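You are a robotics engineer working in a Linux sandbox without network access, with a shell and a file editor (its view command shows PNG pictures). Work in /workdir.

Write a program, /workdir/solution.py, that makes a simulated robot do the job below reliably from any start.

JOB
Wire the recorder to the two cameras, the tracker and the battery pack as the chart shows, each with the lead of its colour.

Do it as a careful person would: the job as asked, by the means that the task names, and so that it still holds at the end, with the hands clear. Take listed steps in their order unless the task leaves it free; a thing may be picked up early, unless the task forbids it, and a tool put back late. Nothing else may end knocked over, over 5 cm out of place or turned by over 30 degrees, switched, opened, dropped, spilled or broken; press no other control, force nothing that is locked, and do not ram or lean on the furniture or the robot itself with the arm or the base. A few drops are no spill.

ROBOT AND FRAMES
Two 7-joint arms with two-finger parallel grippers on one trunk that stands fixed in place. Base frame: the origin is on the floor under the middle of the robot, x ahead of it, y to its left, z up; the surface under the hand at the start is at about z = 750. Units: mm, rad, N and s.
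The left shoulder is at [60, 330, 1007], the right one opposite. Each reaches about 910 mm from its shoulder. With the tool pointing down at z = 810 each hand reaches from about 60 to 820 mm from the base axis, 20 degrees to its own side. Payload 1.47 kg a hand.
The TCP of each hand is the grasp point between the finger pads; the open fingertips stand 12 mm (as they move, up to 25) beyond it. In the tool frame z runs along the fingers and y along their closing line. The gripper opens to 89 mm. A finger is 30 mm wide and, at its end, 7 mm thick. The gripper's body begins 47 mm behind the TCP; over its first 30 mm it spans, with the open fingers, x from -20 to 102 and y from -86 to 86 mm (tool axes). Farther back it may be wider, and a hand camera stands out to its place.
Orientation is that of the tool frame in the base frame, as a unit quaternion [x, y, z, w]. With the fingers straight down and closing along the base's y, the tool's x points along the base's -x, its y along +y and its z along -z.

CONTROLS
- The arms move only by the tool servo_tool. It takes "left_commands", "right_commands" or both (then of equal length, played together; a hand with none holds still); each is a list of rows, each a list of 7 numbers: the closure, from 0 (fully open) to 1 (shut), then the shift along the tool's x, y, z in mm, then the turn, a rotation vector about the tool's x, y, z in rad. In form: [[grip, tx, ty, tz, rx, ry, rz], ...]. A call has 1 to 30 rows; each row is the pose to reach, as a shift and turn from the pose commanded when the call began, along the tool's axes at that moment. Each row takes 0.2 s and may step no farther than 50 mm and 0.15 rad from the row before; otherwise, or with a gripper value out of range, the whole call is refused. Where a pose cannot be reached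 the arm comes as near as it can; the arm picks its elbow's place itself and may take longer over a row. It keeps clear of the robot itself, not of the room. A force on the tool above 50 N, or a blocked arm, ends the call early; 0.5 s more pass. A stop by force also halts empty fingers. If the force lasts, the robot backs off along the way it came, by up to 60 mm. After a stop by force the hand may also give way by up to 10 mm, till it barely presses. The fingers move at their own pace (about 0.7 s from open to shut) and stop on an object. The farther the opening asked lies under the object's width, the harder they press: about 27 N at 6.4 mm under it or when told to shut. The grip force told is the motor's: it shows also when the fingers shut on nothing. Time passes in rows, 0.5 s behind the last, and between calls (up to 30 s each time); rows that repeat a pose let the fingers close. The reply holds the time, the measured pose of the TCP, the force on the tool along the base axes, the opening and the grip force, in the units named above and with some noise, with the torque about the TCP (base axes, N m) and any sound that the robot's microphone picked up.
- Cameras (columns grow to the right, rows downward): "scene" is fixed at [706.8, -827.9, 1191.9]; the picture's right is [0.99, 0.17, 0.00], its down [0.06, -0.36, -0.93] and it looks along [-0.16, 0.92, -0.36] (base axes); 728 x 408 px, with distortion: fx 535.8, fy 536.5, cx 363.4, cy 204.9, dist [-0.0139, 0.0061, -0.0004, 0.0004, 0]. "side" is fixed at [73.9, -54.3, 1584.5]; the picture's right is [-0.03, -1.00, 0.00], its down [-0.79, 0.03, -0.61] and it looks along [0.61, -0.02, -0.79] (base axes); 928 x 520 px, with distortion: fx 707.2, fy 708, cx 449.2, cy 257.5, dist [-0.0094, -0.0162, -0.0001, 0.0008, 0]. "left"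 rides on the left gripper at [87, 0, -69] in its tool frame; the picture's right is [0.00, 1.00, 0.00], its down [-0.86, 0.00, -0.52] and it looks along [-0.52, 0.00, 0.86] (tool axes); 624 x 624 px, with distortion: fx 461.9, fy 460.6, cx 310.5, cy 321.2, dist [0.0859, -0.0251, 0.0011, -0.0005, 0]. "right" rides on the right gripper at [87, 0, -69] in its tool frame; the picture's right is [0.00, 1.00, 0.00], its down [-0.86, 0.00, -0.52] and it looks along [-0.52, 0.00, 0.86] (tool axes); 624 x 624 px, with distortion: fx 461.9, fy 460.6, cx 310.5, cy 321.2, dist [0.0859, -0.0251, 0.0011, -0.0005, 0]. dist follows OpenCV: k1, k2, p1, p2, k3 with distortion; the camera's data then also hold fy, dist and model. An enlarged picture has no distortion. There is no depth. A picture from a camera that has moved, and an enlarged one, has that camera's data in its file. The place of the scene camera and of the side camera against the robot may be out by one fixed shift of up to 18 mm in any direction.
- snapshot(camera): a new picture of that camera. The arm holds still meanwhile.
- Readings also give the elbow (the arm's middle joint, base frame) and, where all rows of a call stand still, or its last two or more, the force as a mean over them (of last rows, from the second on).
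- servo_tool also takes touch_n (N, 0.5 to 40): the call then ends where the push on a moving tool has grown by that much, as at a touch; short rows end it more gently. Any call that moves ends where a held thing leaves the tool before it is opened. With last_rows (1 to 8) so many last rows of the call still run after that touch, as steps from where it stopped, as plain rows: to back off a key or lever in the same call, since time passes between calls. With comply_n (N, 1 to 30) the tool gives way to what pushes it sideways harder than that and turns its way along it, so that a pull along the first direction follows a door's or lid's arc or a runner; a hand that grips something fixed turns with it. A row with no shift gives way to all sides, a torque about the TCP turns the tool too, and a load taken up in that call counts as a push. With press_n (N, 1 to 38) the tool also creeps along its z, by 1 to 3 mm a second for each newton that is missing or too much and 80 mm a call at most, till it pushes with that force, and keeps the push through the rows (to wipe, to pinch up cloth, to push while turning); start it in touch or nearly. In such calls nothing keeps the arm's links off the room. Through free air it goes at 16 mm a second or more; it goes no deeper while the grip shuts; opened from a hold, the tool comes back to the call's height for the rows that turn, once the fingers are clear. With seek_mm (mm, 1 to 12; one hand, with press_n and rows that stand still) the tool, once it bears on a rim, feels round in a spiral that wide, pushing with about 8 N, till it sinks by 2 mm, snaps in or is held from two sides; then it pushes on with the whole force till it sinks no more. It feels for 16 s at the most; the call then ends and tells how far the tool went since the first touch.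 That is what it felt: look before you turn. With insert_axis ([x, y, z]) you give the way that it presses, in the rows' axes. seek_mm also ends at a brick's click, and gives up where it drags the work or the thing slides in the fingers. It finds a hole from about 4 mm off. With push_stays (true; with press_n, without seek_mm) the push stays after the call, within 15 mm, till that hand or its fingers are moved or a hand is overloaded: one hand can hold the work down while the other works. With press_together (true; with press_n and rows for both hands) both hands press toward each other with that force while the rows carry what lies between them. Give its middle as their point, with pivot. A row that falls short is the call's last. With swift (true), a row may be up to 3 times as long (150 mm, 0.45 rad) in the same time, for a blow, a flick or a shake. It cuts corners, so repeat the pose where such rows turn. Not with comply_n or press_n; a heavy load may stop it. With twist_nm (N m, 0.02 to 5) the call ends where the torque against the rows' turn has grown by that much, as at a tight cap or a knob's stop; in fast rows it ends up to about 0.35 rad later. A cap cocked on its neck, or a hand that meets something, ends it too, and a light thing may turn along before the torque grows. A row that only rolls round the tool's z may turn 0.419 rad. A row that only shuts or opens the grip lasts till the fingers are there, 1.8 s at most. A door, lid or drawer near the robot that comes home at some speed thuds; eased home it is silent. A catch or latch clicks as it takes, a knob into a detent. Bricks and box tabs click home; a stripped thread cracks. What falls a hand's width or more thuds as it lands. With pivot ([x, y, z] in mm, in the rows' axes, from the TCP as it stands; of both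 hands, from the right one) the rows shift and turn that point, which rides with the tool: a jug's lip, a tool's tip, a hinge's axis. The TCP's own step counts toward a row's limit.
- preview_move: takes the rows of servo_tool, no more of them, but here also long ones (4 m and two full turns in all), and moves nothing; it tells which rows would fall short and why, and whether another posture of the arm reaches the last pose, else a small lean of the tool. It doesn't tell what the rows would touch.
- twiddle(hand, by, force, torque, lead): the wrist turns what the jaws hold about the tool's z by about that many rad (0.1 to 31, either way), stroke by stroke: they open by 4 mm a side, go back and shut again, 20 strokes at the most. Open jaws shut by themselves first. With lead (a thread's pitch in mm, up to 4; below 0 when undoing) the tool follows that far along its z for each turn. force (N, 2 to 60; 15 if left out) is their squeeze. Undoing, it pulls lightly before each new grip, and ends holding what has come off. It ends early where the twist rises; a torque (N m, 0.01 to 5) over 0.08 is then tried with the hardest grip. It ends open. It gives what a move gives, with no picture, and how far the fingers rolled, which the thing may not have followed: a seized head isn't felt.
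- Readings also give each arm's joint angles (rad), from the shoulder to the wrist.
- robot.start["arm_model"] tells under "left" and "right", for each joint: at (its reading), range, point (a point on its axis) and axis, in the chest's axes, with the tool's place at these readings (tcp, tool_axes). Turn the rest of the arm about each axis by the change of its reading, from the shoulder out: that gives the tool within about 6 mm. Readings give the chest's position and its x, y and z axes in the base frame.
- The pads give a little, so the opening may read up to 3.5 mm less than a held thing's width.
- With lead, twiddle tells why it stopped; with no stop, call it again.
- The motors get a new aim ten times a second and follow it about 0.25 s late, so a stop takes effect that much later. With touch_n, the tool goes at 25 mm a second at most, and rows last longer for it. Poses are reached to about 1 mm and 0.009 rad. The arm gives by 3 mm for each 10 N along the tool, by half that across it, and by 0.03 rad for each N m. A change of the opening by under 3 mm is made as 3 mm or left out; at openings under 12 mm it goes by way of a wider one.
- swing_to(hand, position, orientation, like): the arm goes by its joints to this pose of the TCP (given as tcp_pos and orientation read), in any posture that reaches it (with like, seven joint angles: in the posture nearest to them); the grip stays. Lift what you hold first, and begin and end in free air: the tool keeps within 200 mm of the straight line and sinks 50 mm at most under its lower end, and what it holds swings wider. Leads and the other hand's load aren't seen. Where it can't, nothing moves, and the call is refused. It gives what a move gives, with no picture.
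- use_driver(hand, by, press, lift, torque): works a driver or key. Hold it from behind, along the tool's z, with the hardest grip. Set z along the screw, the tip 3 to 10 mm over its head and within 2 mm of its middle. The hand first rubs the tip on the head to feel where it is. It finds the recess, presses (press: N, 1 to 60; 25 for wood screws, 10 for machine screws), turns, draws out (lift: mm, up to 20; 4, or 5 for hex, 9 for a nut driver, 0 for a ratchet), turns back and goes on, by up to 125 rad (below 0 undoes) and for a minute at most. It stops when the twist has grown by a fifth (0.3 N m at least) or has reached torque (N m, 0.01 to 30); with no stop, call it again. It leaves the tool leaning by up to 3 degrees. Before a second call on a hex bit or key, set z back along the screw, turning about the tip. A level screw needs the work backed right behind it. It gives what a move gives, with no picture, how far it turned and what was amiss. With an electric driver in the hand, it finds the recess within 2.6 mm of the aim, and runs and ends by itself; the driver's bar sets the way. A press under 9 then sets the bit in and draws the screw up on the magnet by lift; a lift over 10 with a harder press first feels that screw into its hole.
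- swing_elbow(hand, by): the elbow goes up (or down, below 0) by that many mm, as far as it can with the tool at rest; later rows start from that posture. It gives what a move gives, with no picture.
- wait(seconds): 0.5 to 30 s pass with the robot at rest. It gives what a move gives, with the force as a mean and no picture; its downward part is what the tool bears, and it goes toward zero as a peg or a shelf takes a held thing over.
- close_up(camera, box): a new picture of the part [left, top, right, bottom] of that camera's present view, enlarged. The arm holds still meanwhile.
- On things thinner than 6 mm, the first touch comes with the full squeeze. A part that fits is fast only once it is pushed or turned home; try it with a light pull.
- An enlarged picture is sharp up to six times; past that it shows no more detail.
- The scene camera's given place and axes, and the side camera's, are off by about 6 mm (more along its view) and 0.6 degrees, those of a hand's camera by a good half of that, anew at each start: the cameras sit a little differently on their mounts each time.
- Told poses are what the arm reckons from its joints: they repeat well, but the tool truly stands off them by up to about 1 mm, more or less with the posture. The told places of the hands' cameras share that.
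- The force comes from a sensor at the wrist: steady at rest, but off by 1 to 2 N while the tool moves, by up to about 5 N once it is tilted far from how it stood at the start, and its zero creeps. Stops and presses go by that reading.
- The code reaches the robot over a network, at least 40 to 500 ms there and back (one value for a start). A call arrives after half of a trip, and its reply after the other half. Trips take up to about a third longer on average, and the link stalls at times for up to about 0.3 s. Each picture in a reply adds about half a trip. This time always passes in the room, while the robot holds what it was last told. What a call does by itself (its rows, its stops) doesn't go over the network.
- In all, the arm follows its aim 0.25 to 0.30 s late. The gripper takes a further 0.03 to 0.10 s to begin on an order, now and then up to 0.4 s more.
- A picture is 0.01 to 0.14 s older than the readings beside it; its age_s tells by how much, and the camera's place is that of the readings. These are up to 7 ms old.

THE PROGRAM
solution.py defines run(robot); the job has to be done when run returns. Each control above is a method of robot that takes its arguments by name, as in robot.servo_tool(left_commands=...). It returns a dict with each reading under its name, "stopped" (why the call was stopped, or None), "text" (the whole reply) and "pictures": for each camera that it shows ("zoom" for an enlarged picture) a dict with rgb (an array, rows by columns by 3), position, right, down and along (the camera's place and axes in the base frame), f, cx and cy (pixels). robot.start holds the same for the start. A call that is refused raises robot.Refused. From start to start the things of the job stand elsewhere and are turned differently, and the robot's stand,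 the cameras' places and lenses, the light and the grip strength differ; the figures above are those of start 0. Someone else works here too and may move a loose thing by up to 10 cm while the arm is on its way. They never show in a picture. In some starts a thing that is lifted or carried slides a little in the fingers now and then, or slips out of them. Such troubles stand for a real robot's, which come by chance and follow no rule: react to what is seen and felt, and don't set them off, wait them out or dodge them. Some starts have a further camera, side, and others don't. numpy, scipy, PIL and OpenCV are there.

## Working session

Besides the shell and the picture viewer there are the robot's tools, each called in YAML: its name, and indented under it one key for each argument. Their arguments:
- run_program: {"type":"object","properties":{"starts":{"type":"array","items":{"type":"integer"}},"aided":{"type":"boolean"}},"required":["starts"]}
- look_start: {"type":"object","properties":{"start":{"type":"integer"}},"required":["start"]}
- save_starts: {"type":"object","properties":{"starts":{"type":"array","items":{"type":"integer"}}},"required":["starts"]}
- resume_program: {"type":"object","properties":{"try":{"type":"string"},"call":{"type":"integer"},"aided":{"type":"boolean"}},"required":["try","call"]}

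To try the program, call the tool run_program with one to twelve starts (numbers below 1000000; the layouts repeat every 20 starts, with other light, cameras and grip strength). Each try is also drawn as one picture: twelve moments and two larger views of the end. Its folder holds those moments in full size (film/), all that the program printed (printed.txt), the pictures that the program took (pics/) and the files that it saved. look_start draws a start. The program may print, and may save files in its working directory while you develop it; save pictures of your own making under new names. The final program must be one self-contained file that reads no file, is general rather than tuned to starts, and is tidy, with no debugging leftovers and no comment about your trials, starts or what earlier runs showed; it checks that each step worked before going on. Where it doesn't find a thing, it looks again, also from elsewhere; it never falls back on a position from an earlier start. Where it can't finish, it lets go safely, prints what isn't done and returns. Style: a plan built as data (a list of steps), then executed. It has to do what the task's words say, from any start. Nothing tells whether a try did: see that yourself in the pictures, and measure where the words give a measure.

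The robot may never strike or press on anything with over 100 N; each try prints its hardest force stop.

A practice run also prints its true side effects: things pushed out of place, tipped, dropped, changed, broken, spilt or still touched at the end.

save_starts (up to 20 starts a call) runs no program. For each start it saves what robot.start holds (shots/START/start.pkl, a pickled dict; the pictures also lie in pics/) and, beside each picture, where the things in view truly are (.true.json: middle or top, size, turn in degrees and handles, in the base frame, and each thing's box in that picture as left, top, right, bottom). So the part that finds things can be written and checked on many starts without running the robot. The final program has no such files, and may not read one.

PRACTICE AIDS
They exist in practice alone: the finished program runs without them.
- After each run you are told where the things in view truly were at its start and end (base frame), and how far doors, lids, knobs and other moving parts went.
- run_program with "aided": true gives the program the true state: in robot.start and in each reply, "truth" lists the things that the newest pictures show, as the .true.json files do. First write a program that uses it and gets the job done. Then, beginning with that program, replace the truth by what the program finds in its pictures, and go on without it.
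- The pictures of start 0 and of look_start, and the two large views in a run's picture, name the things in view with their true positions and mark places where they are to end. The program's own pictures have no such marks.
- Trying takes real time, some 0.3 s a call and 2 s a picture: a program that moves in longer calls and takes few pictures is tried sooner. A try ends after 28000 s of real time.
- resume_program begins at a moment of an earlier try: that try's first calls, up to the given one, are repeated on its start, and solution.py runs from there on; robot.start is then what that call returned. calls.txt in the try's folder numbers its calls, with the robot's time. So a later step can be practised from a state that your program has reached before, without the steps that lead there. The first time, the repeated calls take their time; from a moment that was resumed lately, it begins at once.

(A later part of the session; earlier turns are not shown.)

```bash
cd /workdir; ls; wc -l src/*.py; cat dev/build.sh; cat dev/lg.sh; ls runs 2>/dev/null | tail -20; ls -d */ 
```

```text
__pycache__
dev
pics
runs
shots
solution.py
src
start0
v
  162 src/10_base.py
  120 src/20_rail.py
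  272 src/30_leads.py
  115 src/40_grasp.py
  172 src/50_arms.py
  131 src/60_bench.py
  174 src/70_plugs.py
  296 src/80_job.py
 1442 total
#!/bin/bash
cd /workdir
if [ "$1" = final ]; then cat src/[0-8]*.py | grep -v '#dev$' > solution.py
else cat src/[0-8]*.py $@ dev/dbg.py > solution.py; fi
python3 -m py_compile solution.py
#!/bin/bash
grep -E "^(${2:-TROUBLE|GRIP|SLIDE|END|TOW|GRASP|RECOV|EFFORT})" /workdir/runs/$1/log.txt | sed -E 's/np.float64//g; s/([0-9]\.[0-9]{2})[0-9]+/\1/g; s/  */ /g' | cut -c1-${3:-150}
010_start8
011_start3
011_start8
012_start0
012_start12
013_start0
013_start12
014_start8
015_start8
016_start8
017_start12
017_start9
018_start12
018_start14
018_start17
018_start5
019_start12
019_start14
019_start17
019_start5
__pycache__/
dev/
pics/
runs/
shots/
src/
start0/
v/
```

```bash
cd /workdir; cat src/80_job.py
```

```text
# ---------------------------------------------------------------- whole leads, and the plan

Step = namedtuple("Step", "text action args", defaults=[()])
Way = namedtuple("Way", "awkward cost hand plug")
TOW_HEIGHT, TOW_SPAN = 210, 310
HANGING_HEIGHT, LANDING_HEIGHT = 440, 350
DRAG_LIFT = 15
MOST_PLANS = 25
MOST_PLANS = 4  #dev


class Job:
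    def __init__(self, robot):
        self.arms = Arms(robot)
        self.bench = Bench(self.arms)
        self.fingers = Fingers(self.arms, self.bench)
        self.setbacks = dict.fromkeys(COLOURS, 0)
        self.colour, self.far_plug, self.pinched = None, None, []

    # ---- making a lead ready

    def lies_well(self, colour):
        """Whether a lead lies stretched out behind the rail, each plug at the end that its socket is at."""
        plugs = self.bench.leads[colour].plugs
        return [plug.kind for plug in plugs] == self.bench.kinds(colour) \
            and plugs[1].middle[0] - plugs[0].middle[0] > 200 and plugs[0].middle[0] < 200 \
            and all(plug.middle[1] > DEVICE_DEPTH and turn_between(plug.heading, heading) < 75
                    for plug, heading in zip(plugs, (180, 0)))

    def ways_to_take(self, colour):
        """The ways to take one of a lead's loose plugs; best is the left plug of a lead that lies well."""
        bench, chooser = self.bench, self.bench.chooser()
        empty, plugs, ways = bench.empty_sockets(colour), bench.leads[colour].plugs, []
        for plug, socket, hand in itertools.product(plugs, empty, HANDS):
            own_end = socket is bench.wiring[colour][HANDS.index(hand)]
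            if plug.kind is socket.kind and (own_end or hand == "right" and len(empty) == 1):
                grasp = chooser.for_plug(hand, plug, hand == "right")
                awkward = not (hand == "left" and plug is plugs[0] and self.lies_well(colour))
                ways += [Way(awkward, grasp.cost, hand, plug)] if grasp else []
        return sorted(ways, key=lambda way: way[:2])

    def clutter(self, colour):
        return cv2.GaussianBlur(self.bench.table.besides(colour), (0, 0), 14)

    def drag_way(self, colour, end, hand, grasp):
        """The shift that a pinch has room for and that takes a lead's end to the best place."""
        bench, clutter = self.bench, self.clutter(colour)
        low, high = ((20, 125), (330, 170)) if end[1] > 0 else ((40, -100), (400, -75))

        def cost(way):
            places = [pose(part * way + DRAG_LIFT * UP) * grasp.place for part in (0.1, 0.25, 0.5, 1)]
            room = min(bench.room_for(place, grasp.opening) for place in places)
            goal = (end + way)[:2]
            return 600 * clutter[bench.table.cell(goal)] + np.linalg.norm(np.clip(goal, low, high) - goal) \
                + 0.05 * np.linalg.norm(way) + 1000 * (room < 1 or self.arms.spare_reach(hand, places[-1]) < 0) \
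                + 1000 * (bench.room_for(pose(way) * grasp.place, grasp.opening) < 1)

        return min((length * toward(heading) for heading in range(0, 360, 30) for length in (40, 55, 70, 90)), key=cost)

    def drag_clear(self, colour):
        """Pinch a lead near a plug that can't be gripped, or near an end that can't be seen, and draw it clear."""
        arms, bench = self.arms, self.bench
        lead, plugs = bench.table.lead(colour), bench.leads[colour].plugs
        if not len(lead):
            return False
        home = [(s.u, 0, 0) for s in bench.wiring[colour] if s in bench.seated] + [(225, 0, 0)]
        end = plugs[0].middle if plugs else lead[np.linalg.norm(lead - home[0], axis=1).argmax()]
        grasps = {hand: bench.chooser().for_dragging(hand, colour, plugs, end, self.pinched) for hand in HANDS}
        hand = min(HANDS, key=lambda hand: grasps[hand].cost + 5 * (hand == "right") if grasps[hand] else np.inf)
        if grasps[hand] is None:
            return False
        place, way = grasps[hand].place, self.drag_way(colour, end, hand, grasps[hand])
        LOG('DRAG', hand, end, way)  #dev
        self.pinched.append(place.origin)
        arms.move({hand: arms.drawn_in(hand, place * pose(110 * UP))})
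        if self.fingers.close_on(hand, grasps[hand]) and arms.width(hand) > 0.3:
            for by in (DRAG_LIFT * UP, way + DRAG_LIFT * UP, way + 2 * UP):
                arms.try_move({hand: pose(by) * place}, step=10, touch_n=8)
        self.fingers.let_go(hand, 10)
        arms.park(hand)
        return True

    def make_ready(self, colour):
        """See to it that there is room to take a loose plug of a lead, if possible in the best way."""
        self.colour = colour
        for attempt in range(5):
            ways = self.ways_to_take(colour)
            if ways and (attempt > 2 or ways[0].cost < CROWDED and not (ways[0].awkward and self.lies_well(colour))):
                return
            if not self.drag_clear(colour):
                break
            self.bench.survey()
        if not self.ways_to_take(colour):
            raise Trouble(f"the {colour} lead could not be laid clear")

    # ---- taking a lead to its sockets

    def take_first(self, colour):
        way = self.ways_to_take(colour)[0]
        self.fingers.take(way.hand, way.plug, way.hand == "right")
        self.far_plug = None if way.awkward else self.bench.leads[colour].plugs[1]

    def clear_lane(self, colour):
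        """How far behind the rail's front the other leads are least in the way."""
        clutter = self.clutter(colour)
        return min(range(115, 175, 5), key=lambda v: 0.0003 * v + sum(
            clutter[self.bench.table.cell(np.array([u, v]))] for u in (-10, 20, 50, 270, 300, 330)))

    def let_hang(self, hand, colour):
        """Lift a lead till it hangs free, and lower its other plug behind the rail; gives that plug."""
        arms, lane = self.arms, self.clear_lane(colour)
        u, outward, kind = (250, 0, 1) if hand == "left" else (90, 180, 0)
        arms.rise(hand, 130)
        arms.move({hand: arms.leaning(hand, (*arms.place(hand).origin[:2], HANGING_HEIGHT))}, step=20)
        for z in (HANGING_HEIGHT, LANDING_HEIGHT):
            arms.move({hand: arms.leaning(hand, (u, lane, z))}, step=15)
        return Plug(colour, self.bench.kinds(colour)[kind], pose((u, lane, 0), outward) * pose((70, 0, 0)))

    def tow_goal(self, colour, far, holder, taker):
        """A clear spot in the free hand's reach that the far plug can be drawn to, and the way there."""
        arms, clutter = self.arms, self.clutter(colour)
        options = []
        for veer, length in itertools.product(range(-20, 35, 5), range(20, 320, 10)):
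            heading = 180 + veer if holder == "left" else -veer
            spot = far * [1, 1, 0] + length * toward(heading)
            hand = spot + TOW_SPAN * toward(heading) + TOW_HEIGHT * UP
            short = max(0, 10 - arms.spare_reach(taker, pose(spot + 30 * UP))) \
                + max(0, -arms.spare_reach(holder, pose(hand)))
            options.append((600 * clutter[self.bench.table.cell(spot)] + short + 2 * max(0, 112 - spot[1])
                            + 0.5 * max(0, -50 - hand[0]) + 0.3 * max(0, 40 - hand[1]) + 0.02 * length
                            + 0.1 * abs(veer), heading, length))
        _, heading, length = min(options)
        return far + length * toward(heading), heading

    def take_second(self, colour):
        """With the hand that holds the lead, draw its far plug to a clear spot; there the other hand takes it."""
        arms, self.colour = self.arms, colour
        holder, taker = HANDS if "left" in arms.held else HANDS[::-1]
        plug = self.far_plug
        for attempt in range(5):
            if plug is None or attempt == 3:
                plug = self.let_hang(holder, colour)
            spot, heading = self.tow_goal(colour, plug.middle, holder, taker)
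            LOG('TOW', plug.middle, spot, heading)  #dev
            for point in (plug.middle, spot):
                position = (point + TOW_SPAN * toward(heading)) * [1, 1, 0] + TOW_HEIGHT * UP
                place = pose(position, heading + 180 * (holder == "right"))
                arms.move({holder: arms.drawn_in(holder, place)}, step=20)
            drawn = plug.at(pose(spot, heading + 180) * pose((BODY / 2, 0, 0)))
            plug, grasp = self.bench.look_at_plug(taker, drawn, taker == "right")
            if grasp and grasp.cost < CROWDED:
                break
            arms.park(taker)
        self.fingers.take(taker, plug, taker == "right")

    def carry(self, colour):
        """Lift the lead over the rail and bend it so that both noses point at the sockets."""
        arms, socket = self.arms, self.bench.wiring[colour][0]
        left, right = (arms.place(hand).origin for hand in HANDS)
        heading = heading_of(left - right)
        high = (right + 30 * toward(arms.inward("right", right))) * [1, 1, 0] + 220 * UP
        u = min(socket.u, 100)
        for goals in [(pose(high + 310 * toward(heading), heading), pose(high, heading)),
                      (pose((u - 35, -70, 220), 180), pose((u + 275, -70, 220), 180)),
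                      (pose((u, -70, 160), 90), pose((u + 240, -70, 160), 270)),
                      (pose((0, 0, 55)) * self.fingers.place_at("left", socket, 28),
                       pose((socket.u + 240, -60, 120), 270))]:
            arms.move(dict(zip(HANDS, goals)), step=25, turn=6)

    def plug_in_last(self, colour):
        """Plug in the held end of a lead whose other end is home."""
        arms = self.arms
        (hand,), (socket,) = arms.held, self.bench.empty_sockets(colour)
        arms.rise(hand, 130)
        arms.move({hand: pose((0, 0, 75)) * self.fingers.place_at(hand, socket, 28)}, step=25)
        self.fingers.plug_in(hand, socket)

    # ---- after trouble

    def lay_down(self, colour):
        """Lay what the hands hold where it can be taken again: before its socket, or stretched behind the rail."""
        arms, empty = self.arms, self.bench.empty_sockets(colour)
        hands = list(arms.held)
        for hand in hands:
            arms.rise(hand, 110 if len(empty) == 1 else 200)
        if len(empty) == 1:
            self.fingers.put_before(hands[0], empty[0])
        else:
            lane = self.clear_lane(colour)
            ends = {"left": (np.array([-20, lane, 0]), 180), "right": (np.array([335, lane, 0]), 0)}
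            arms.move({hand: arms.leaning(hand, ends[hand][0] + 200 * UP) for hand in hands}, step=25)
            for hand in hands:
                self.fingers.put_down(hand, *ends[hand])
        for hand in hands:
            arms.park(hand)

    def clear_hands(self, going_on):
        """Park the empty hands. One end of a loose lead may stay in hand to go on from; the rest is laid down."""
        arms, colour = self.arms, self.colour
        arms.rest()
        for hand in HANDS:
            if not arms.holds(hand):
                if arms.closure[hand] == 1:
                    self.fingers.let_go(hand)
                arms.park(hand)
        if arms.held:
            other_end_loose = len(arms.held) < len(self.bench.empty_sockets(colour))
            if not (going_on and other_end_loose and self.setbacks[colour] % 3):
                self.lay_down(colour)

    def let_go_gently(self):
        """As a last resort: lower what is held until something is touched, open the hands and lift them."""
        arms = self.arms
        for hand in list(arms.held):
            with contextlib.suppress(Trouble, arms.robot.Refused):
                place = arms.place(hand)
                arms.try_move({hand: pose((FINGER_END + 3 - place.origin[2]) * UP) * place}, step=10, touch_n=4)
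        for hand in HANDS:
            with contextlib.suppress(Trouble, arms.robot.Refused):
                self.fingers.let_go(hand, 10)
                arms.park(hand)

    def recover(self, going_on):
        self.far_plug = None
        if self.colour:
            self.setbacks[self.colour] += 1
        if self.bench.rail_found:
            try:
                self.clear_hands(going_on)
            except (Trouble, self.arms.robot.Refused):
                LOG('RECOVERY FAILED', _sys.exc_info()[1])  #dev
                self.let_go_gently()

    # ---- the plans

    def order(self):
        """The unfinished leads: first those that lie on top, have room around their plug and are near the rail."""
        bench, efforts, order = self.bench, {}, []
        for colour, lead in bench.leads.items():
            easy = [way for way in self.ways_to_take(colour) if not way.awkward]
            efforts[colour] = 25 * self.setbacks[colour] - 30 * (len(bench.empty_sockets(colour)) == 1) \
                + (easy[0].cost + 0.15 * lead.plugs[1].middle[1] if easy else 55)
        LOG('EFFORT', efforts)  #dev

        def burden(colour):
            covered = sum(mm for other, mm in bench.leads[colour].covers.items() if other not in order)
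            return efforts[colour] + 60 * (covered > 3) + 2 * covered

        for _ in efforts:
            order.append(min((colour for colour in efforts if colour not in order), key=burden))
        return order

    def looking_plan(self):
        bench = self.bench
        return [Step("find the rail", bench.find_rail)] * (not bench.rail_found) \
            + [Step("read the chart", bench.read_chart)] * (not bench.wiring) \
            + [Step("look over the table", bench.survey)] * (not self.arms.held)

    def lead_plan(self, colour, in_hand):
        steps = [] if in_hand else [Step(f"lay the {colour} lead ready", self.make_ready, [colour]),
                                    Step("take one of its plugs", self.take_first, [colour])]
        if len(self.bench.empty_sockets(colour)) == 1:
            steps.append(Step("plug it into its socket", self.plug_in_last, [colour]))
        else:
            steps += [Step("take its other plug", self.take_second, [colour]),
                      Step("carry it over the rail", self.carry, [colour])]
            steps += [Step(f"plug it into the {socket.name} socket", self.fingers.plug_in, [hand, socket])
                      for hand, socket in zip(HANDS, self.bench.wiring[colour])]
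        return steps + [Step("check the sockets and look over the table", self.bench.survey)]

    def wiring_plan(self):
        in_hand = [plug.colour for plug in self.arms.held.values()]
        colours = in_hand + [colour for colour in self.order() if colour not in in_hand]
        return [step for colour in colours for step in self.lead_plan(colour, colour in in_hand)]


def execute(plan):
    for step in plan:
        print(step.text)
        LOG('STEP', step.text)  #dev
        step.action(*step.args)


def run(robot):
    job = Job(robot)
    for plans_left in reversed(range(MOST_PLANS)):
        try:
            execute(job.looking_plan())
            execute(job.wiring_plan())
            print("All four leads are plugged in.")
            return
        except (Trouble, robot.Refused) as trouble:
            print(f"Planning anew: {trouble}.")
            LOG('TROUBLE', trouble)  #dev
            job.recover(going_on=plans_left > 0)
    print("Not done. Still empty:", ", ".join(socket.name for socket in SOCKETS if socket not in job.bench.seated))
```

```bash
cd /workdir; cat src/10_base.py src/20_rail.py src/30_leads.py
```

```text
"""Wire the recorder to the cameras, the tracker and the battery pack as the chart shows.

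The rail is found and the hand cameras are calibrated on its sockets, the chart is read, and then
each lead is lifted over the rail with both hands and its plugs are pushed home one after the other.

Rail coordinates: u runs along the rail from the tracker's socket, v from the devices' front faces
backwards, z up from the table. Lengths are in mm and angles in degrees.
"""
import contextlib
import functools
import itertools
from collections import namedtuple

import cv2
import numpy as np
from scipy import ndimage, sparse
from scipy.optimize import least_squares
from scipy.sparse.csgraph import dijkstra
from scipy.spatial.transform import Rotation

Kind = namedtuple("Kind", "name width height nose hole")
NET = Kind("network", 16, 14, 13, (12.8, 9.0))
USB_A = Kind("USB-A", 17, 11, 9, (13.0, 5.5))
USB_C = Kind("USB-C", 14, 10, 6, (9.3, 3.6))
BARREL = Kind("barrel", 13, 13, 10, (6.4, 6.4))
BODY, BOOT, CABLE_RADIUS = 28, 10, 2.0

Socket = namedtuple("Socket", "name u kind shade")
SOCKETS = [
    Socket("tracker", 0, NET, 1.0),
    Socket("camera B", 85, USB_C, 0.45),
    Socket("recorder NET", 165, NET, 0.2),
    Socket("recorder CAM A", 205, USB_A, 0.2),
    Socket("recorder CAM B", 245, USB_A, 0.2),
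    Socket("recorder POWER", 285, BARREL, 0.2),
    Socket("camera A", 365, USB_C, 0.45),
    Socket("battery", 450, BARREL, 0.15),
]
SOCKET_Z = 35
DEVICE_SPANS = [(-23.5, 23.5), (61.5, 108.5), (141, 309), (341.5, 388.5), (426.5, 473.5)]
DEVICE_DEPTH, DEVICE_TOP = 50, 63.5
TABLE_Z = 750
HANDS = ("left", "right")
UP = np.array([0.0, 0.0, 1.0])


class Trouble(Exception):
    """A step did not work out."""


# ---------------------------------------------------------------- geometry

def unit(vector):
    return vector / np.linalg.norm(vector)


def toward(heading):
    return np.array([np.cos(np.radians(heading)), np.sin(np.radians(heading)), 0.0])


def heading_of(vector):
    return np.degrees(np.arctan2(vector[1], vector[0]))


def nearest_turn(angle, reference):
    """The angle, give or take whole turns, that lies nearest to the reference."""
    return angle + 360 * np.round((reference - angle) / 360)


def turn_between(first, second):
    return abs(nearest_turn(first, second) - second)


def axes_of(angles):
    """Axes (ahead, left, up) for a heading, a pitch (nose up) and a roll."""
    heading, pitch, roll = angles
    return Rotation.from_euler("ZYX", [heading, -pitch, roll], degrees=True).as_matrix()


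def angles_of(axes):
    return Rotation.from_matrix(axes).as_euler("ZYX", degrees=True) * [1, -1, 1]


class Frame:
    """A place with axes, given in the frame that holds it."""

    def __init__(self, origin, axes):
        self.origin, self.axes = np.array(origin, float), np.array(axes, float)

    def out(self, points):
        return np.asarray(points, float) @ self.axes.T + self.origin

    def into(self, points):
        return (np.asarray(points, float) - self.origin) @ self.axes

    def __mul__(self, inner):
        return Frame(self.out(inner.origin), self.axes @ inner.axes)

    def inverse(self):
        return Frame(-self.origin @ self.axes, self.axes.T)

    def nudged(self, change):
        """This frame after a shift (mm) and a turn (degrees) along and about its own axes."""
        return self * Frame(change[:3], Rotation.from_rotvec(change[3:], degrees=True).as_matrix())


def pose(position, heading=0.0, pitch=0.0, roll=0.0):
    return Frame(position, axes_of((heading, pitch, roll)))


def grid(first, second, z, step):
    """Points of a level plane; rows run along the second axis, columns along the first."""
    a, b = np.meshgrid(np.arange(*first, step), np.arange(*second, step))
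    return np.stack([a, b, np.full(a.shape, float(z))], -1)


class View:
    """A picture with its camera model."""

    def __init__(self, picture, hand, wide_open=True, darkest=38):
        self.hand, self.rgb, self.wide_open, self.darkest = hand, picture["rgb"], wide_open, darkest
        left, _, right = np.linalg.svd(np.array([picture[k] for k in ("right", "down", "along")]).T)
        self.told = Frame(picture["position"], left @ right)
        self.frame, self.colours = self.told, None
        self.focal = np.array([picture["f"], picture.get("fy", picture["f"])])
        self.centre = np.array([picture["cx"], picture["cy"]])
        self.dist = np.zeros(5) if picture.get("dist") is None else np.array(picture["dist"], float)

    def project(self, points, frame=None):
        local = (frame or self.frame).into(points)
        depth = np.maximum(local[..., 2], 1e-3)
        x, y = np.clip(local[..., 0] / depth, -1.2, 1.2), np.clip(local[..., 1] / depth, -1.2, 1.2)
        k1, k2, p1, p2, k3 = self.dist
        r2 = x * x + y * y
        gain = 1 + r2 * (k1 + r2 * (k2 + r2 * k3))
        bent = np.stack([x * gain + 2 * p1 * x * y + p2 * (r2 + 2 * x * x),
                         y * gain + p1 * (r2 + 2 * y * y) + 2 * p2 * x * y], -1)
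        return bent * self.focal + self.centre

    def sample(self, points, image=None):
        """The picture, or a map of it, at a grid of points, and which of them lie within it."""
        pixels = self.project(points).astype(np.float32)
        inside = ((pixels > 0) & (pixels < np.array(self.rgb.shape[1::-1]) - 1)).all(-1)
        colours = cv2.remap(self.rgb if image is None else image, pixels[..., 0], pixels[..., 1], cv2.INTER_LINEAR)
        return colours.astype(np.float32), inside

    def scale_at(self, point):
        """Pixels to the millimetre."""
        return self.focal[0] / np.linalg.norm(point - self.frame.origin)

    def at_height(self, point, z):
        """The point at that height on the same line of sight."""
        camera = self.frame.origin
        return camera + (point - camera) * (z - camera[2]) / (point[2] - camera[2])

    def past_fingers(self, points):
        """Which points are not hidden by the hand's own fingers."""
        local = self.frame.into(points)
        x, y = abs(local[..., 0] / local[..., 2]), local[..., 1] / local[..., 2]
        return (y < 0.14) | ((x < 0.31) & self.wide_open)


# ---------------------------------------------------------------- finding the rail

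def rail_patterns(points):
    """What the rail looks like from above: weights for 'not wood', 'dark' and 'dark on top'."""
    u, v = points[..., 0], points[..., 1]
    tops = [(u > a) & (u < b) & (v > 0) & (v < DEVICE_DEPTH) for a, b in DEVICE_SPANS]
    devices = np.any(tops, axis=0)
    margin = (u > -50) & (u < 500) & (v > -25) & (v < DEVICE_DEPTH + 25) & ~devices
    dome = np.hypot(u, v - 32) < 13
    return [devices - 0.7 * margin,
            1.0 * (tops[2] | tops[4]) + 0.5 * (tops[1] | tops[3]) - 0.6 * margin,
            4.0 * dome - 2.5 * (tops[0] & ~dome)]


def rail_evidence(view, area, step):
    """Maps that answer to rail_patterns; zero where the view shows nothing."""
    layers, seen = [], True
    for z in (0, DEVICE_TOP):
        points = grid(*area, TABLE_Z + z, step)
        colours, inside = view.sample(points)
        seen = seen & inside & view.past_fingers(points)
        layers.append(colours)
    whole = view.rgb[::4, ::4].reshape(-1, 3).astype(np.float32) + 10
    warmth = (whole[:, 0] - whole[:, 2]) / whole.sum(1)
    wood = np.median(whole[warmth > np.percentile(warmth, 75)], axis=0)
    cold = [np.clip(1.4 - 1.6 * (c[..., 0] - c[..., 2]) / (c.sum(-1) + 30) * wood.sum() / (wood[0] - wood[2]), 0, 1)
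            * np.clip(2 - c.sum(-1) / wood.sum(), 0.5, 1) for c in layers]
    dark = [np.clip(1.5 - 1.8 * c.sum(-1) / wood.sum(), 0, 1) for c in layers]
    return [(layer - 0.5) * seen for layer in (np.minimum(*cold), np.minimum(*dark), dark[1])]


def guess_rail(views, step=3.0, reach=285):
    """The rail's frame, to about a centimetre, from pictures that look down on the table."""
    area = ((-150, 1200), (-850, 850))
    maps = np.sum([rail_evidence(view, area, step) for view in views], axis=0).astype(np.float32)
    window = grid((-reach, reach + 1), (-reach, reach + 1), 0, step)
    middle = np.array([225.0, DEVICE_DEPTH / 2, 0])

    def trial(yaw):
        patterns = rail_patterns(pose((0, 0, 0), yaw).into(window) + middle)
        score = sum(cv2.matchTemplate(layer, pattern.astype(np.float32), cv2.TM_CCORR)
                    for layer, pattern in zip(maps, patterns))
        _, best, _, (col, row) = cv2.minMaxLoc(score)
        return best, yaw, (area[0][0] + reach + col * step, area[1][0] + reach + row * step, TABLE_Z)

    rough = max(trial(yaw) for yaw in np.arange(-180, 180, 4.0))[1]
    _, yaw, centre = max(trial(yaw) for yaw in rough + np.arange(-3, 3.1, 0.5))
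    return pose(pose(centre, yaw).out(-middle), yaw)


FACE_SCALE = 5


def socket_pattern(socket):
    """A socket seen square on: a dark hole with a thin bright rim in the device's face."""
    half = np.array(socket.kind.hole) / 2
    count = np.round((half + 3) * FACE_SCALE)
    x, y = np.meshgrid(*[np.arange(-n, n + 1) / FACE_SCALE for n in count])
    if socket.kind is BARREL:
        out = np.hypot(x, y) - half[0]
    else:
        out = np.maximum(abs(x) - half[0], abs(y) - half[1])
    shade = np.clip(out * FACE_SCALE + 0.5, 0, 1) \
        - (1 - socket.shade) * np.clip((out - 0.75) * FACE_SCALE + 0.5, 0, 1)
    return cv2.GaussianBlur(shade.astype(np.float32), (0, 0), 0.3 * FACE_SCALE)


def socket_scores(view, socket, radius):
    """How well the socket fits at each shift within the radius, or None if it is out of sight."""
    line = view.frame.origin - [socket.u, 0, SOCKET_Z]
    if np.linalg.norm(line) > 330 or -line[1] < 0.35 * np.linalg.norm(line):
        return None
    pattern = socket_pattern(socket)
    rows, cols = [n // 2 + radius * FACE_SCALE for n in pattern.shape]
    du, dz = np.meshgrid(np.arange(-cols, cols + 1) / FACE_SCALE, np.arange(-rows, rows + 1) / FACE_SCALE)
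    face, inside = view.sample(np.stack([socket.u + du, 0 * du, SOCKET_Z + dz], -1))
    if inside.mean() < 0.9:
        return None
    return cv2.matchTemplate(face.mean(-1), pattern, cv2.TM_CCOEFF_NORMED)


def sight_sockets(view, radius):
    """The sockets that a view shows, as (view, socket, pixel); they must agree on one shift."""
    scores = {s: socket_scores(view, s, radius) for s in SOCKETS}
    scores = {s: score for s, score in scores.items() if score is not None}
    if not scores:
        return []
    slack = 3 * FACE_SCALE
    joint = sum(np.clip(ndimage.maximum_filter(score, slack), 0, 1) ** 3 for score in scores.values())
    near = ndimage.maximum_filter(joint == joint.max(), 2 * slack)
    near[[0, -1], :] = near[:, [0, -1]] = False
    found = []
    for socket, score in scores.items():
        row, col = np.unravel_index(np.where(near, score, -1).argmax(), score.shape)
        lines = score[row, col - 1:col + 2], score[row - 1:row + 2, col]
        if score[row, col] < 0.75 or any(b <= max(a, c) for a, b, c in lines):
            continue
        fine = [(a - c) / (2 * (a - 2 * b + c)) for a, b, c in lines]
        du, dz = (np.array([col, row]) + fine) / FACE_SCALE - radius
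        found.append((view, socket, view.project([socket.u + du, 0, SOCKET_Z + dz])))
    return found


def adjust(rail, sightings):
    """The rail's frame and each hand camera's mounting error that best explain the sightings."""
    spread = np.array([20, 20, 1.0, 4] + [3, 3, 6, 0.4, 0.4, 0.4] * 2)

    def unpack(x):
        return rail * pose((x[0], x[1], x[2] + TABLE_Z - rail.origin[2]), x[3]), dict(zip(HANDS, (x[4:10], x[10:])))

    def misfit(x):
        frame, mounts = unpack(x)
        errors = [view.project(frame.out([socket.u, 0, SOCKET_Z]), view.told.nudged(mounts[view.hand])) - pixel
                  for view, socket, pixel in sightings]
        return np.r_[np.ravel(errors) / 0.6, x / spread]

    fit = least_squares(misfit, np.zeros(16), loss="soft_l1", f_scale=2.0)
    return *unpack(fit.x), float(np.median(abs(fit.fun[:-16]))) * 0.6


# ---------------------------------------------------------------- the chart, the leads and their plugs

COLOURS = ("red", "green", "blue", "yellow")
CHART_LEAN = 27


def ramp(value, middle, width):
    return np.clip((value - middle) / width + 0.5, 0, 1)


def hues(view):
    """Redness and blueness against green, as log ratios, so that shade does not matter."""
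    logs = np.log(cv2.GaussianBlur(view.rgb.astype(np.float32), (0, 0), 0.7) + 0.26 * view.darkest)
    return logs[..., 0] - logs[..., 1], logs[..., 2] - logs[..., 1]


def colour_maps(view):
    """For each pixel, how far (0 to 1) it has each lead's colour. Wood, grey and glare share one tint."""
    if view.colours is None:
        red, blue = hues(view)
        tint = -blue - 2 * red
        tint -= np.clip(np.median(tint), -0.15, 0.15)
        lit = ramp(cv2.GaussianBlur(view.rgb, (0, 0), 1.0).max(-1), view.darkest, 0.42 * view.darkest)
        view.colours = np.stack([
            ramp(-tint, 0.45, 0.4),
            ramp(tint, 0.48, 0.4) * ramp(-red, 0.14, 0.1) * ramp(-blue, -0.05, 0.1),
            ramp(blue - red, 0.42, 0.3) * ramp(blue, 0.12, 0.1),
            ramp(tint, 0.28, 0.25) * ramp(red, -0.08, 0.08) * ramp(-blue, 0.3, 0.2)], -1) * lit[..., None]
    return view.colours


def behind_devices(view, points):
    """Which points the devices hide from the camera."""
    camera, hidden = view.frame.origin, False
    for z in np.linspace(10, DEVICE_TOP + 2, 7):
        part = (z - points[..., 2]) / (camera[2] - points[..., 2])
        u, v = (points[..., k] + part * (camera[k] - points[..., k]) for k in (0, 1))
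        hidden = hidden | ((part > 0) & (v > 1) & (v < DEVICE_DEPTH - 1)
                           & np.any([(u > a) & (u < b) for a, b in DEVICE_SPANS], axis=0))
    return hidden


def find_chart(view):
    """The chart's frame: its origin on the foot line, x along that line and z out of its face."""
    paleness = np.minimum(hues(view)[1], 0)
    strip = grid((-130, 131), (-130, 130), 0, 1.0)[:, ::10]
    best = (0.1, None)
    for yaw in np.arange(-24, 24.1, 1.0):
        across = pose((190, 300, 0), yaw)
        values, inside = view.sample(across.out(strip), paleness)
        step = np.r_[np.linspace(0.2, 1, 9), 0, -np.linspace(1, 0.2, 9)]
        profile = ndimage.median_filter(values, (41, 1), mode="nearest").mean(1)
        rise = np.convolve(profile, step / step[:9].sum(), "same") \
            * ndimage.minimum_filter1d(inside.all(1), len(step), mode="constant")
        if rise.max() > best[0]:
            best = rise.max(), pose(across.out(strip[rise.argmax(), 13]), yaw, 0, 90 - CHART_LEAN)
    return best[1]


def read_chart(view, chart):
    """The colour of each socket's plug symbol, from left to right, or None if that is not plain."""
    maps, inside = view.sample(chart.out(grid((-350, 350), (60, 290), 0, 1.0)), colour_maps(view))
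    symbols = []
    for k, colour in enumerate(COLOURS):
        thick = ndimage.binary_opening((maps[..., k] > 0.5) & inside, np.ones((10, 8)))
        labels, count = ndimage.label(thick)
        if count != 2:
            return None
        symbols += [(col, colour) for _, col in ndimage.center_of_mass(thick, labels, [1, 2])]
    return [colour for _, colour in sorted(symbols)]


class TableMap:
    """The lead colours on the table top, at one pixel a millimetre, put together from some views."""

    def __init__(self, views, chart, area=((-120, 570), (-230, 340))):
        self.views, self.chart, self.points = [], chart, grid(*area, 5, 1.0)
        self.corner = self.points[0, 0, :2]
        self.maps = np.zeros(self.points.shape[:2] + (len(COLOURS),), np.float32)
        self.source = np.full(self.points.shape[:2], -1)
        self.distance = np.full(self.source.shape, np.inf)
        for view in views:
            self.add(view)

    def add(self, view, slack=0):
        """Take from a view what it shows from nearer by, give or take the slack."""
        maps, inside = view.sample(self.points, colour_maps(view))
        distance = np.linalg.norm(self.points - view.frame.origin, axis=-1)
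        better = inside & view.past_fingers(self.points) & ~behind_devices(view, self.points) \
            & (self.chart.into(self.points)[..., 2] > 0) & (distance < self.distance + slack)
        self.maps[better], self.source[better], self.distance[better] = maps[better], len(self.views), distance[better]
        self.views.append(view)

    def cell(self, points):
        cells = np.round(np.asarray(points)[..., :2] - self.corner).astype(int)
        rows, cols = self.source.shape
        return np.clip(cells[..., 1], 0, rows - 1), np.clip(cells[..., 0], 0, cols - 1)

    def view_of(self, point):
        return self.views[self.source[self.cell(point)]]

    def of(self, colour):
        return self.maps[..., COLOURS.index(colour)]

    def besides(self, colour):
        return np.delete(self.maps, COLOURS.index(colour), -1).max(-1)

    def plugs(self, colour, kinds, seated):
        """The plugs of that colour that lie on the table, each as it fits each of the kinds."""
        own = self.of(colour)
        thick = cv2.GaussianBlur(own, (0, 0), 5)
        window = grid((-36, 37), (-36, 37), 0, 1.0)
        found = []
        for _ in range(4):
            row, col = np.unravel_index(thick.argmax(), thick.shape)
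            if thick[row, col] < 0.5:
                break
            cv2.circle(thick, (int(col), int(row)), 22, 0, -1)
            patch = cv2.getRectSubPix(own, (89, 89), (float(col), float(row)))
            trials = []
            for heading in range(0, 360, 8):
                x, y, _ = np.moveaxis(pose((0, 0, 0), heading).into(window), -1, 0)
                shape = (abs(x) < 14) & (abs(y) < 7) | (x < 0) & (x > -32) & (abs(y) < 3)
                around = (abs(x) < 32) & (abs(y) < 13) & ~shape
                score = cv2.matchTemplate(patch, (shape - 0.6 * around).astype(np.float32), cv2.TM_CCORR)
                _, best, _, at = cv2.minMaxLoc(score)
                trials.append((best, heading, at))
            _, heading, at = max(trials)
            middle = self.points[row, col] + [at[0] - 8, at[1] - 8, 0]
            view = self.view_of(self.points[row, col])
            if any(np.linalg.norm(view.at_height(middle, SOCKET_Z) - [s.u, -BODY / 2, SOCKET_Z]) < 14 for s in seated):
                continue
            guess = pose(middle + BODY / 2 * toward(heading), heading)
            fits = {kind: lying_plug(view, colour, kind, guess) for kind in set(kinds)}
            plug = min(fits.values(), key=lambda plug: plug.misfit)
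            if plug.misfit < 0.3 and all(np.linalg.norm(plug.middle - other[plug.kind].middle) > 10 for other in found):
                found.append(fits)
        return found

    def lead(self, colour):
        """The points that show a lead, without stray specks of its colour."""
        labels, _ = ndimage.label(self.of(colour) > 0.5, np.ones((3, 3)))
        return self.points[(labels > 0) & (np.bincount(labels.ravel())[labels] > 40)]

    def covers(self, colour, first, second):
        """How many mm of the cable between two points each other lead covers."""
        own, others = cv2.GaussianBlur(self.of(colour), (0, 0), 1.2), self.besides(colour)
        gap = np.where(cv2.dilate(others, np.ones((3, 3))) > 0.4, 0.25, np.where(self.source < 0, 0.12, 0.02))
        cost = (1 / np.maximum(own ** 2, gap)).ravel()
        index = np.arange(cost.size).reshape(own.shape)
        pairs = [(index[:, :-1], index[:, 1:], 1), (index[:-1], index[1:], 1),
                 (index[:-1, :-1], index[1:, 1:], 1.414), (index[:-1, 1:], index[1:, :-1], 1.414)]
        a, b = (np.concatenate([pair[k].ravel() for pair in pairs]) for k in (0, 1))
        lengths = np.concatenate([np.full(pair[0].size, pair[2]) for pair in pairs])
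        graph = sparse.csr_matrix((lengths * (cost[a] + cost[b]), (a, b)), shape=(cost.size,) * 2)
        before = dijkstra(graph, False, index[self.cell(second)], return_predecessors=True)[1]
        chain = [index[self.cell(first)]]
        while before[chain[-1]] >= 0:
            chain.append(before[chain[-1]])
        shown = self.maps.reshape(-1, len(COLOURS))[chain]
        return dict(zip(COLOURS, (shown[shown[:, COLOURS.index(colour)] < 0.3] > 0.4).sum(0)))


class Plug:
    """A plug; its frame sits in the middle of the body's front face, with x along the nose."""

    def __init__(self, colour, kind, frame, on_side=False, misfit=0.0):
        self.colour, self.kind, self.frame, self.on_side, self.misfit = colour, kind, frame, on_side, misfit
        self.tip, self.middle, self.tail = frame.out([[x, 0, 0] for x in (kind.nose, -BODY / 2, -BODY - BOOT)])
        self.heading = heading_of(frame.axes[:, 0])
        self.across, self.tall = (kind.height, kind.width) if on_side else (kind.width, kind.height)

    def at(self, frame, misfit=0.0):
        return Plug(self.colour, self.kind, frame, self.on_side, misfit)


def box_corners(*spans):
    return np.array(list(itertools.product(*spans)), float)


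def plug_parts(plug, rounding=2.0):
    """Point clouds whose hulls are the body, the boot and the first bit of cable."""
    ball = np.array([unit(p) for p in box_corners(*[(-1, 0, 1)] * 3) if p.any()])
    corners = box_corners(*[(-1, 1)] * 3) * (np.array([BODY, plug.across, plug.tall]) / 2 - rounding)
    body = (corners[:, None] + rounding * ball).reshape(-1, 3) - [BODY / 2, 0, 0]
    turn = np.linspace(0, 2 * np.pi, 12, endpoint=False)

    def ring(x, radius):
        return np.stack([np.full(12, x), radius * np.cos(turn), radius * np.sin(turn)], -1)

    return [body, np.r_[ring(-BODY, 3.6), ring(-BODY - BOOT, 2.6)],
            np.r_[ring(-BODY - BOOT, CABLE_RADIUS), ring(-BODY - BOOT - 8, CABLE_RADIUS)]]


def outside(view, cloud, pixels):
    """How far, in pixels, each pixel lies outside the outline of a convex part."""
    projected = view.project(cloud)
    corners = projected[cv2.convexHull(projected.astype(np.float32), returnPoints=False).ravel()]
    edges = np.roll(corners, -1, 0) - corners
    normals = np.stack([edges[:, 1], -edges[:, 0]], -1) / (np.linalg.norm(edges, axis=1)[:, None] + 1e-9)
    return (pixels @ normals.T - (corners * normals).sum(1)).max(1)


def fit_outline(view, plug, spreads, held=False):
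    """The plug, nudged along the axes that have a spread until its outline fits the patch of its colour.

    The pads mirror a held plug, so only the strip between them counts then."""
    maps, parts, index = colour_maps(view), plug_parts(plug), COLOURS.index(plug.colour)
    own, others = maps[..., index], np.delete(maps, index, -1).max(-1)
    section = np.array([1, plug.across / 2, plug.tall / 2])
    nose = box_corners((0, plug.kind.nose), (-0.84, 0.84), (-0.66, 0.66)) * section
    strip = box_corners((-BODY - BOOT - 4, 8), (-0.8, 0.8), (-1, 1)) * section
    scale, free = view.scale_at(plug.middle), np.flatnonzero(spreads)

    def placed(values):
        change = np.zeros(6)
        change[free] = values[:-1]
        return plug.frame.nudged(change)

    def outline(frame, pixels):
        return np.min([outside(view, frame.out(part), pixels) for part in parts], axis=0)

    values, misfit = np.zeros(len(free) + 1), 1.0
    for blur in np.maximum(0.8, scale * np.array([2.5, 0.8, 0.2] if held else [1.5, 0.2])):
        frame = placed(values)
        shown = view.project(frame.out(np.r_[parts[0], parts[1]]))
        low = np.maximum(shown.min(0) - 4 * blur - scale, 0)
        high = np.minimum(shown.max(0) + 4 * blur + scale, np.array(own.shape[::-1]) - 1)
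        if (high - low).min() < 4:
            return plug.at(frame, 1.0)
        stride = max(1, int(blur * 0.8))
        pixels = grid((int(low[0]), high[0]), (int(low[1]), high[1]), 0, stride)[..., :2].reshape(-1, 2)
        pixels = pixels[abs(outline(frame, pixels)) < 3 * blur + scale]
        cells = tuple(pixels.astype(int).T[::-1])
        weight = 1 - cv2.GaussianBlur(others, (0, 0), blur)[cells]
        if frame.into(view.frame.origin)[0] > 0:
            weight = weight * ramp(outside(view, frame.out(nose), pixels), blur, 2 * blur)
        if held:
            weight = weight * (outside(view, frame.out(strip), pixels) < 0)
        seen = cv2.GaussianBlur(own, (0, 0), blur * 0.7)[cells]
        if weight.sum() < 20:
            return plug.at(frame, 1.0)
        weight *= 40 / np.sqrt(len(pixels))

        def errors(values):
            inside = 0.5 - 0.5 * np.tanh((outline(placed(values), pixels) - values[-1]) / blur)
            return np.r_[weight * (inside - seen), values / np.r_[np.array(spreads)[free], 0.3]]

        fit = least_squares(lambda shifted: errors(shifted - 10), values + 10, diff_step=1e-3, xtol=1e-3, max_nfev=20)
        values = fit.x - 10
        misfit = np.sqrt((fit.fun[:-len(values)] ** 2).sum() / (weight ** 2).sum())
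    return plug.at(placed(values), misfit)


def doubt(plug):
    return plug.misfit * (1.5 if plug.on_side else 1)


def lying_plug(view, colour, kind, guess):
    """The plug, flat or on its side, that best fits the picture near the guess."""
    plugs = [Plug(colour, kind, guess, on_side) for on_side in {False, kind is not BARREL}]
    plugs = [plug.at(Frame(view.at_height(guess.origin, plug.tall / 2), guess.axes)) for plug in plugs]
    return min((fit_outline(view, plug, [10, 10, 0, 0, 0, 30]) for plug in plugs), key=doubt)


def seen_in_socket(view, socket, colour):
    """Whether the picture shows a plug of that colour in the socket."""
    plug = Plug(colour, socket.kind, pose((socket.u, 0, SOCKET_Z), 90))
    fitted = fit_outline(view, plug, [5, 2, 0, 0, 0, 3])
    LOG('SOCKET', socket.name, fitted.frame.origin, fitted.heading, fitted.misfit)  #dev
    return fitted.misfit < 0.45 and np.linalg.norm(fitted.frame.origin - plug.frame.origin) < 6
```

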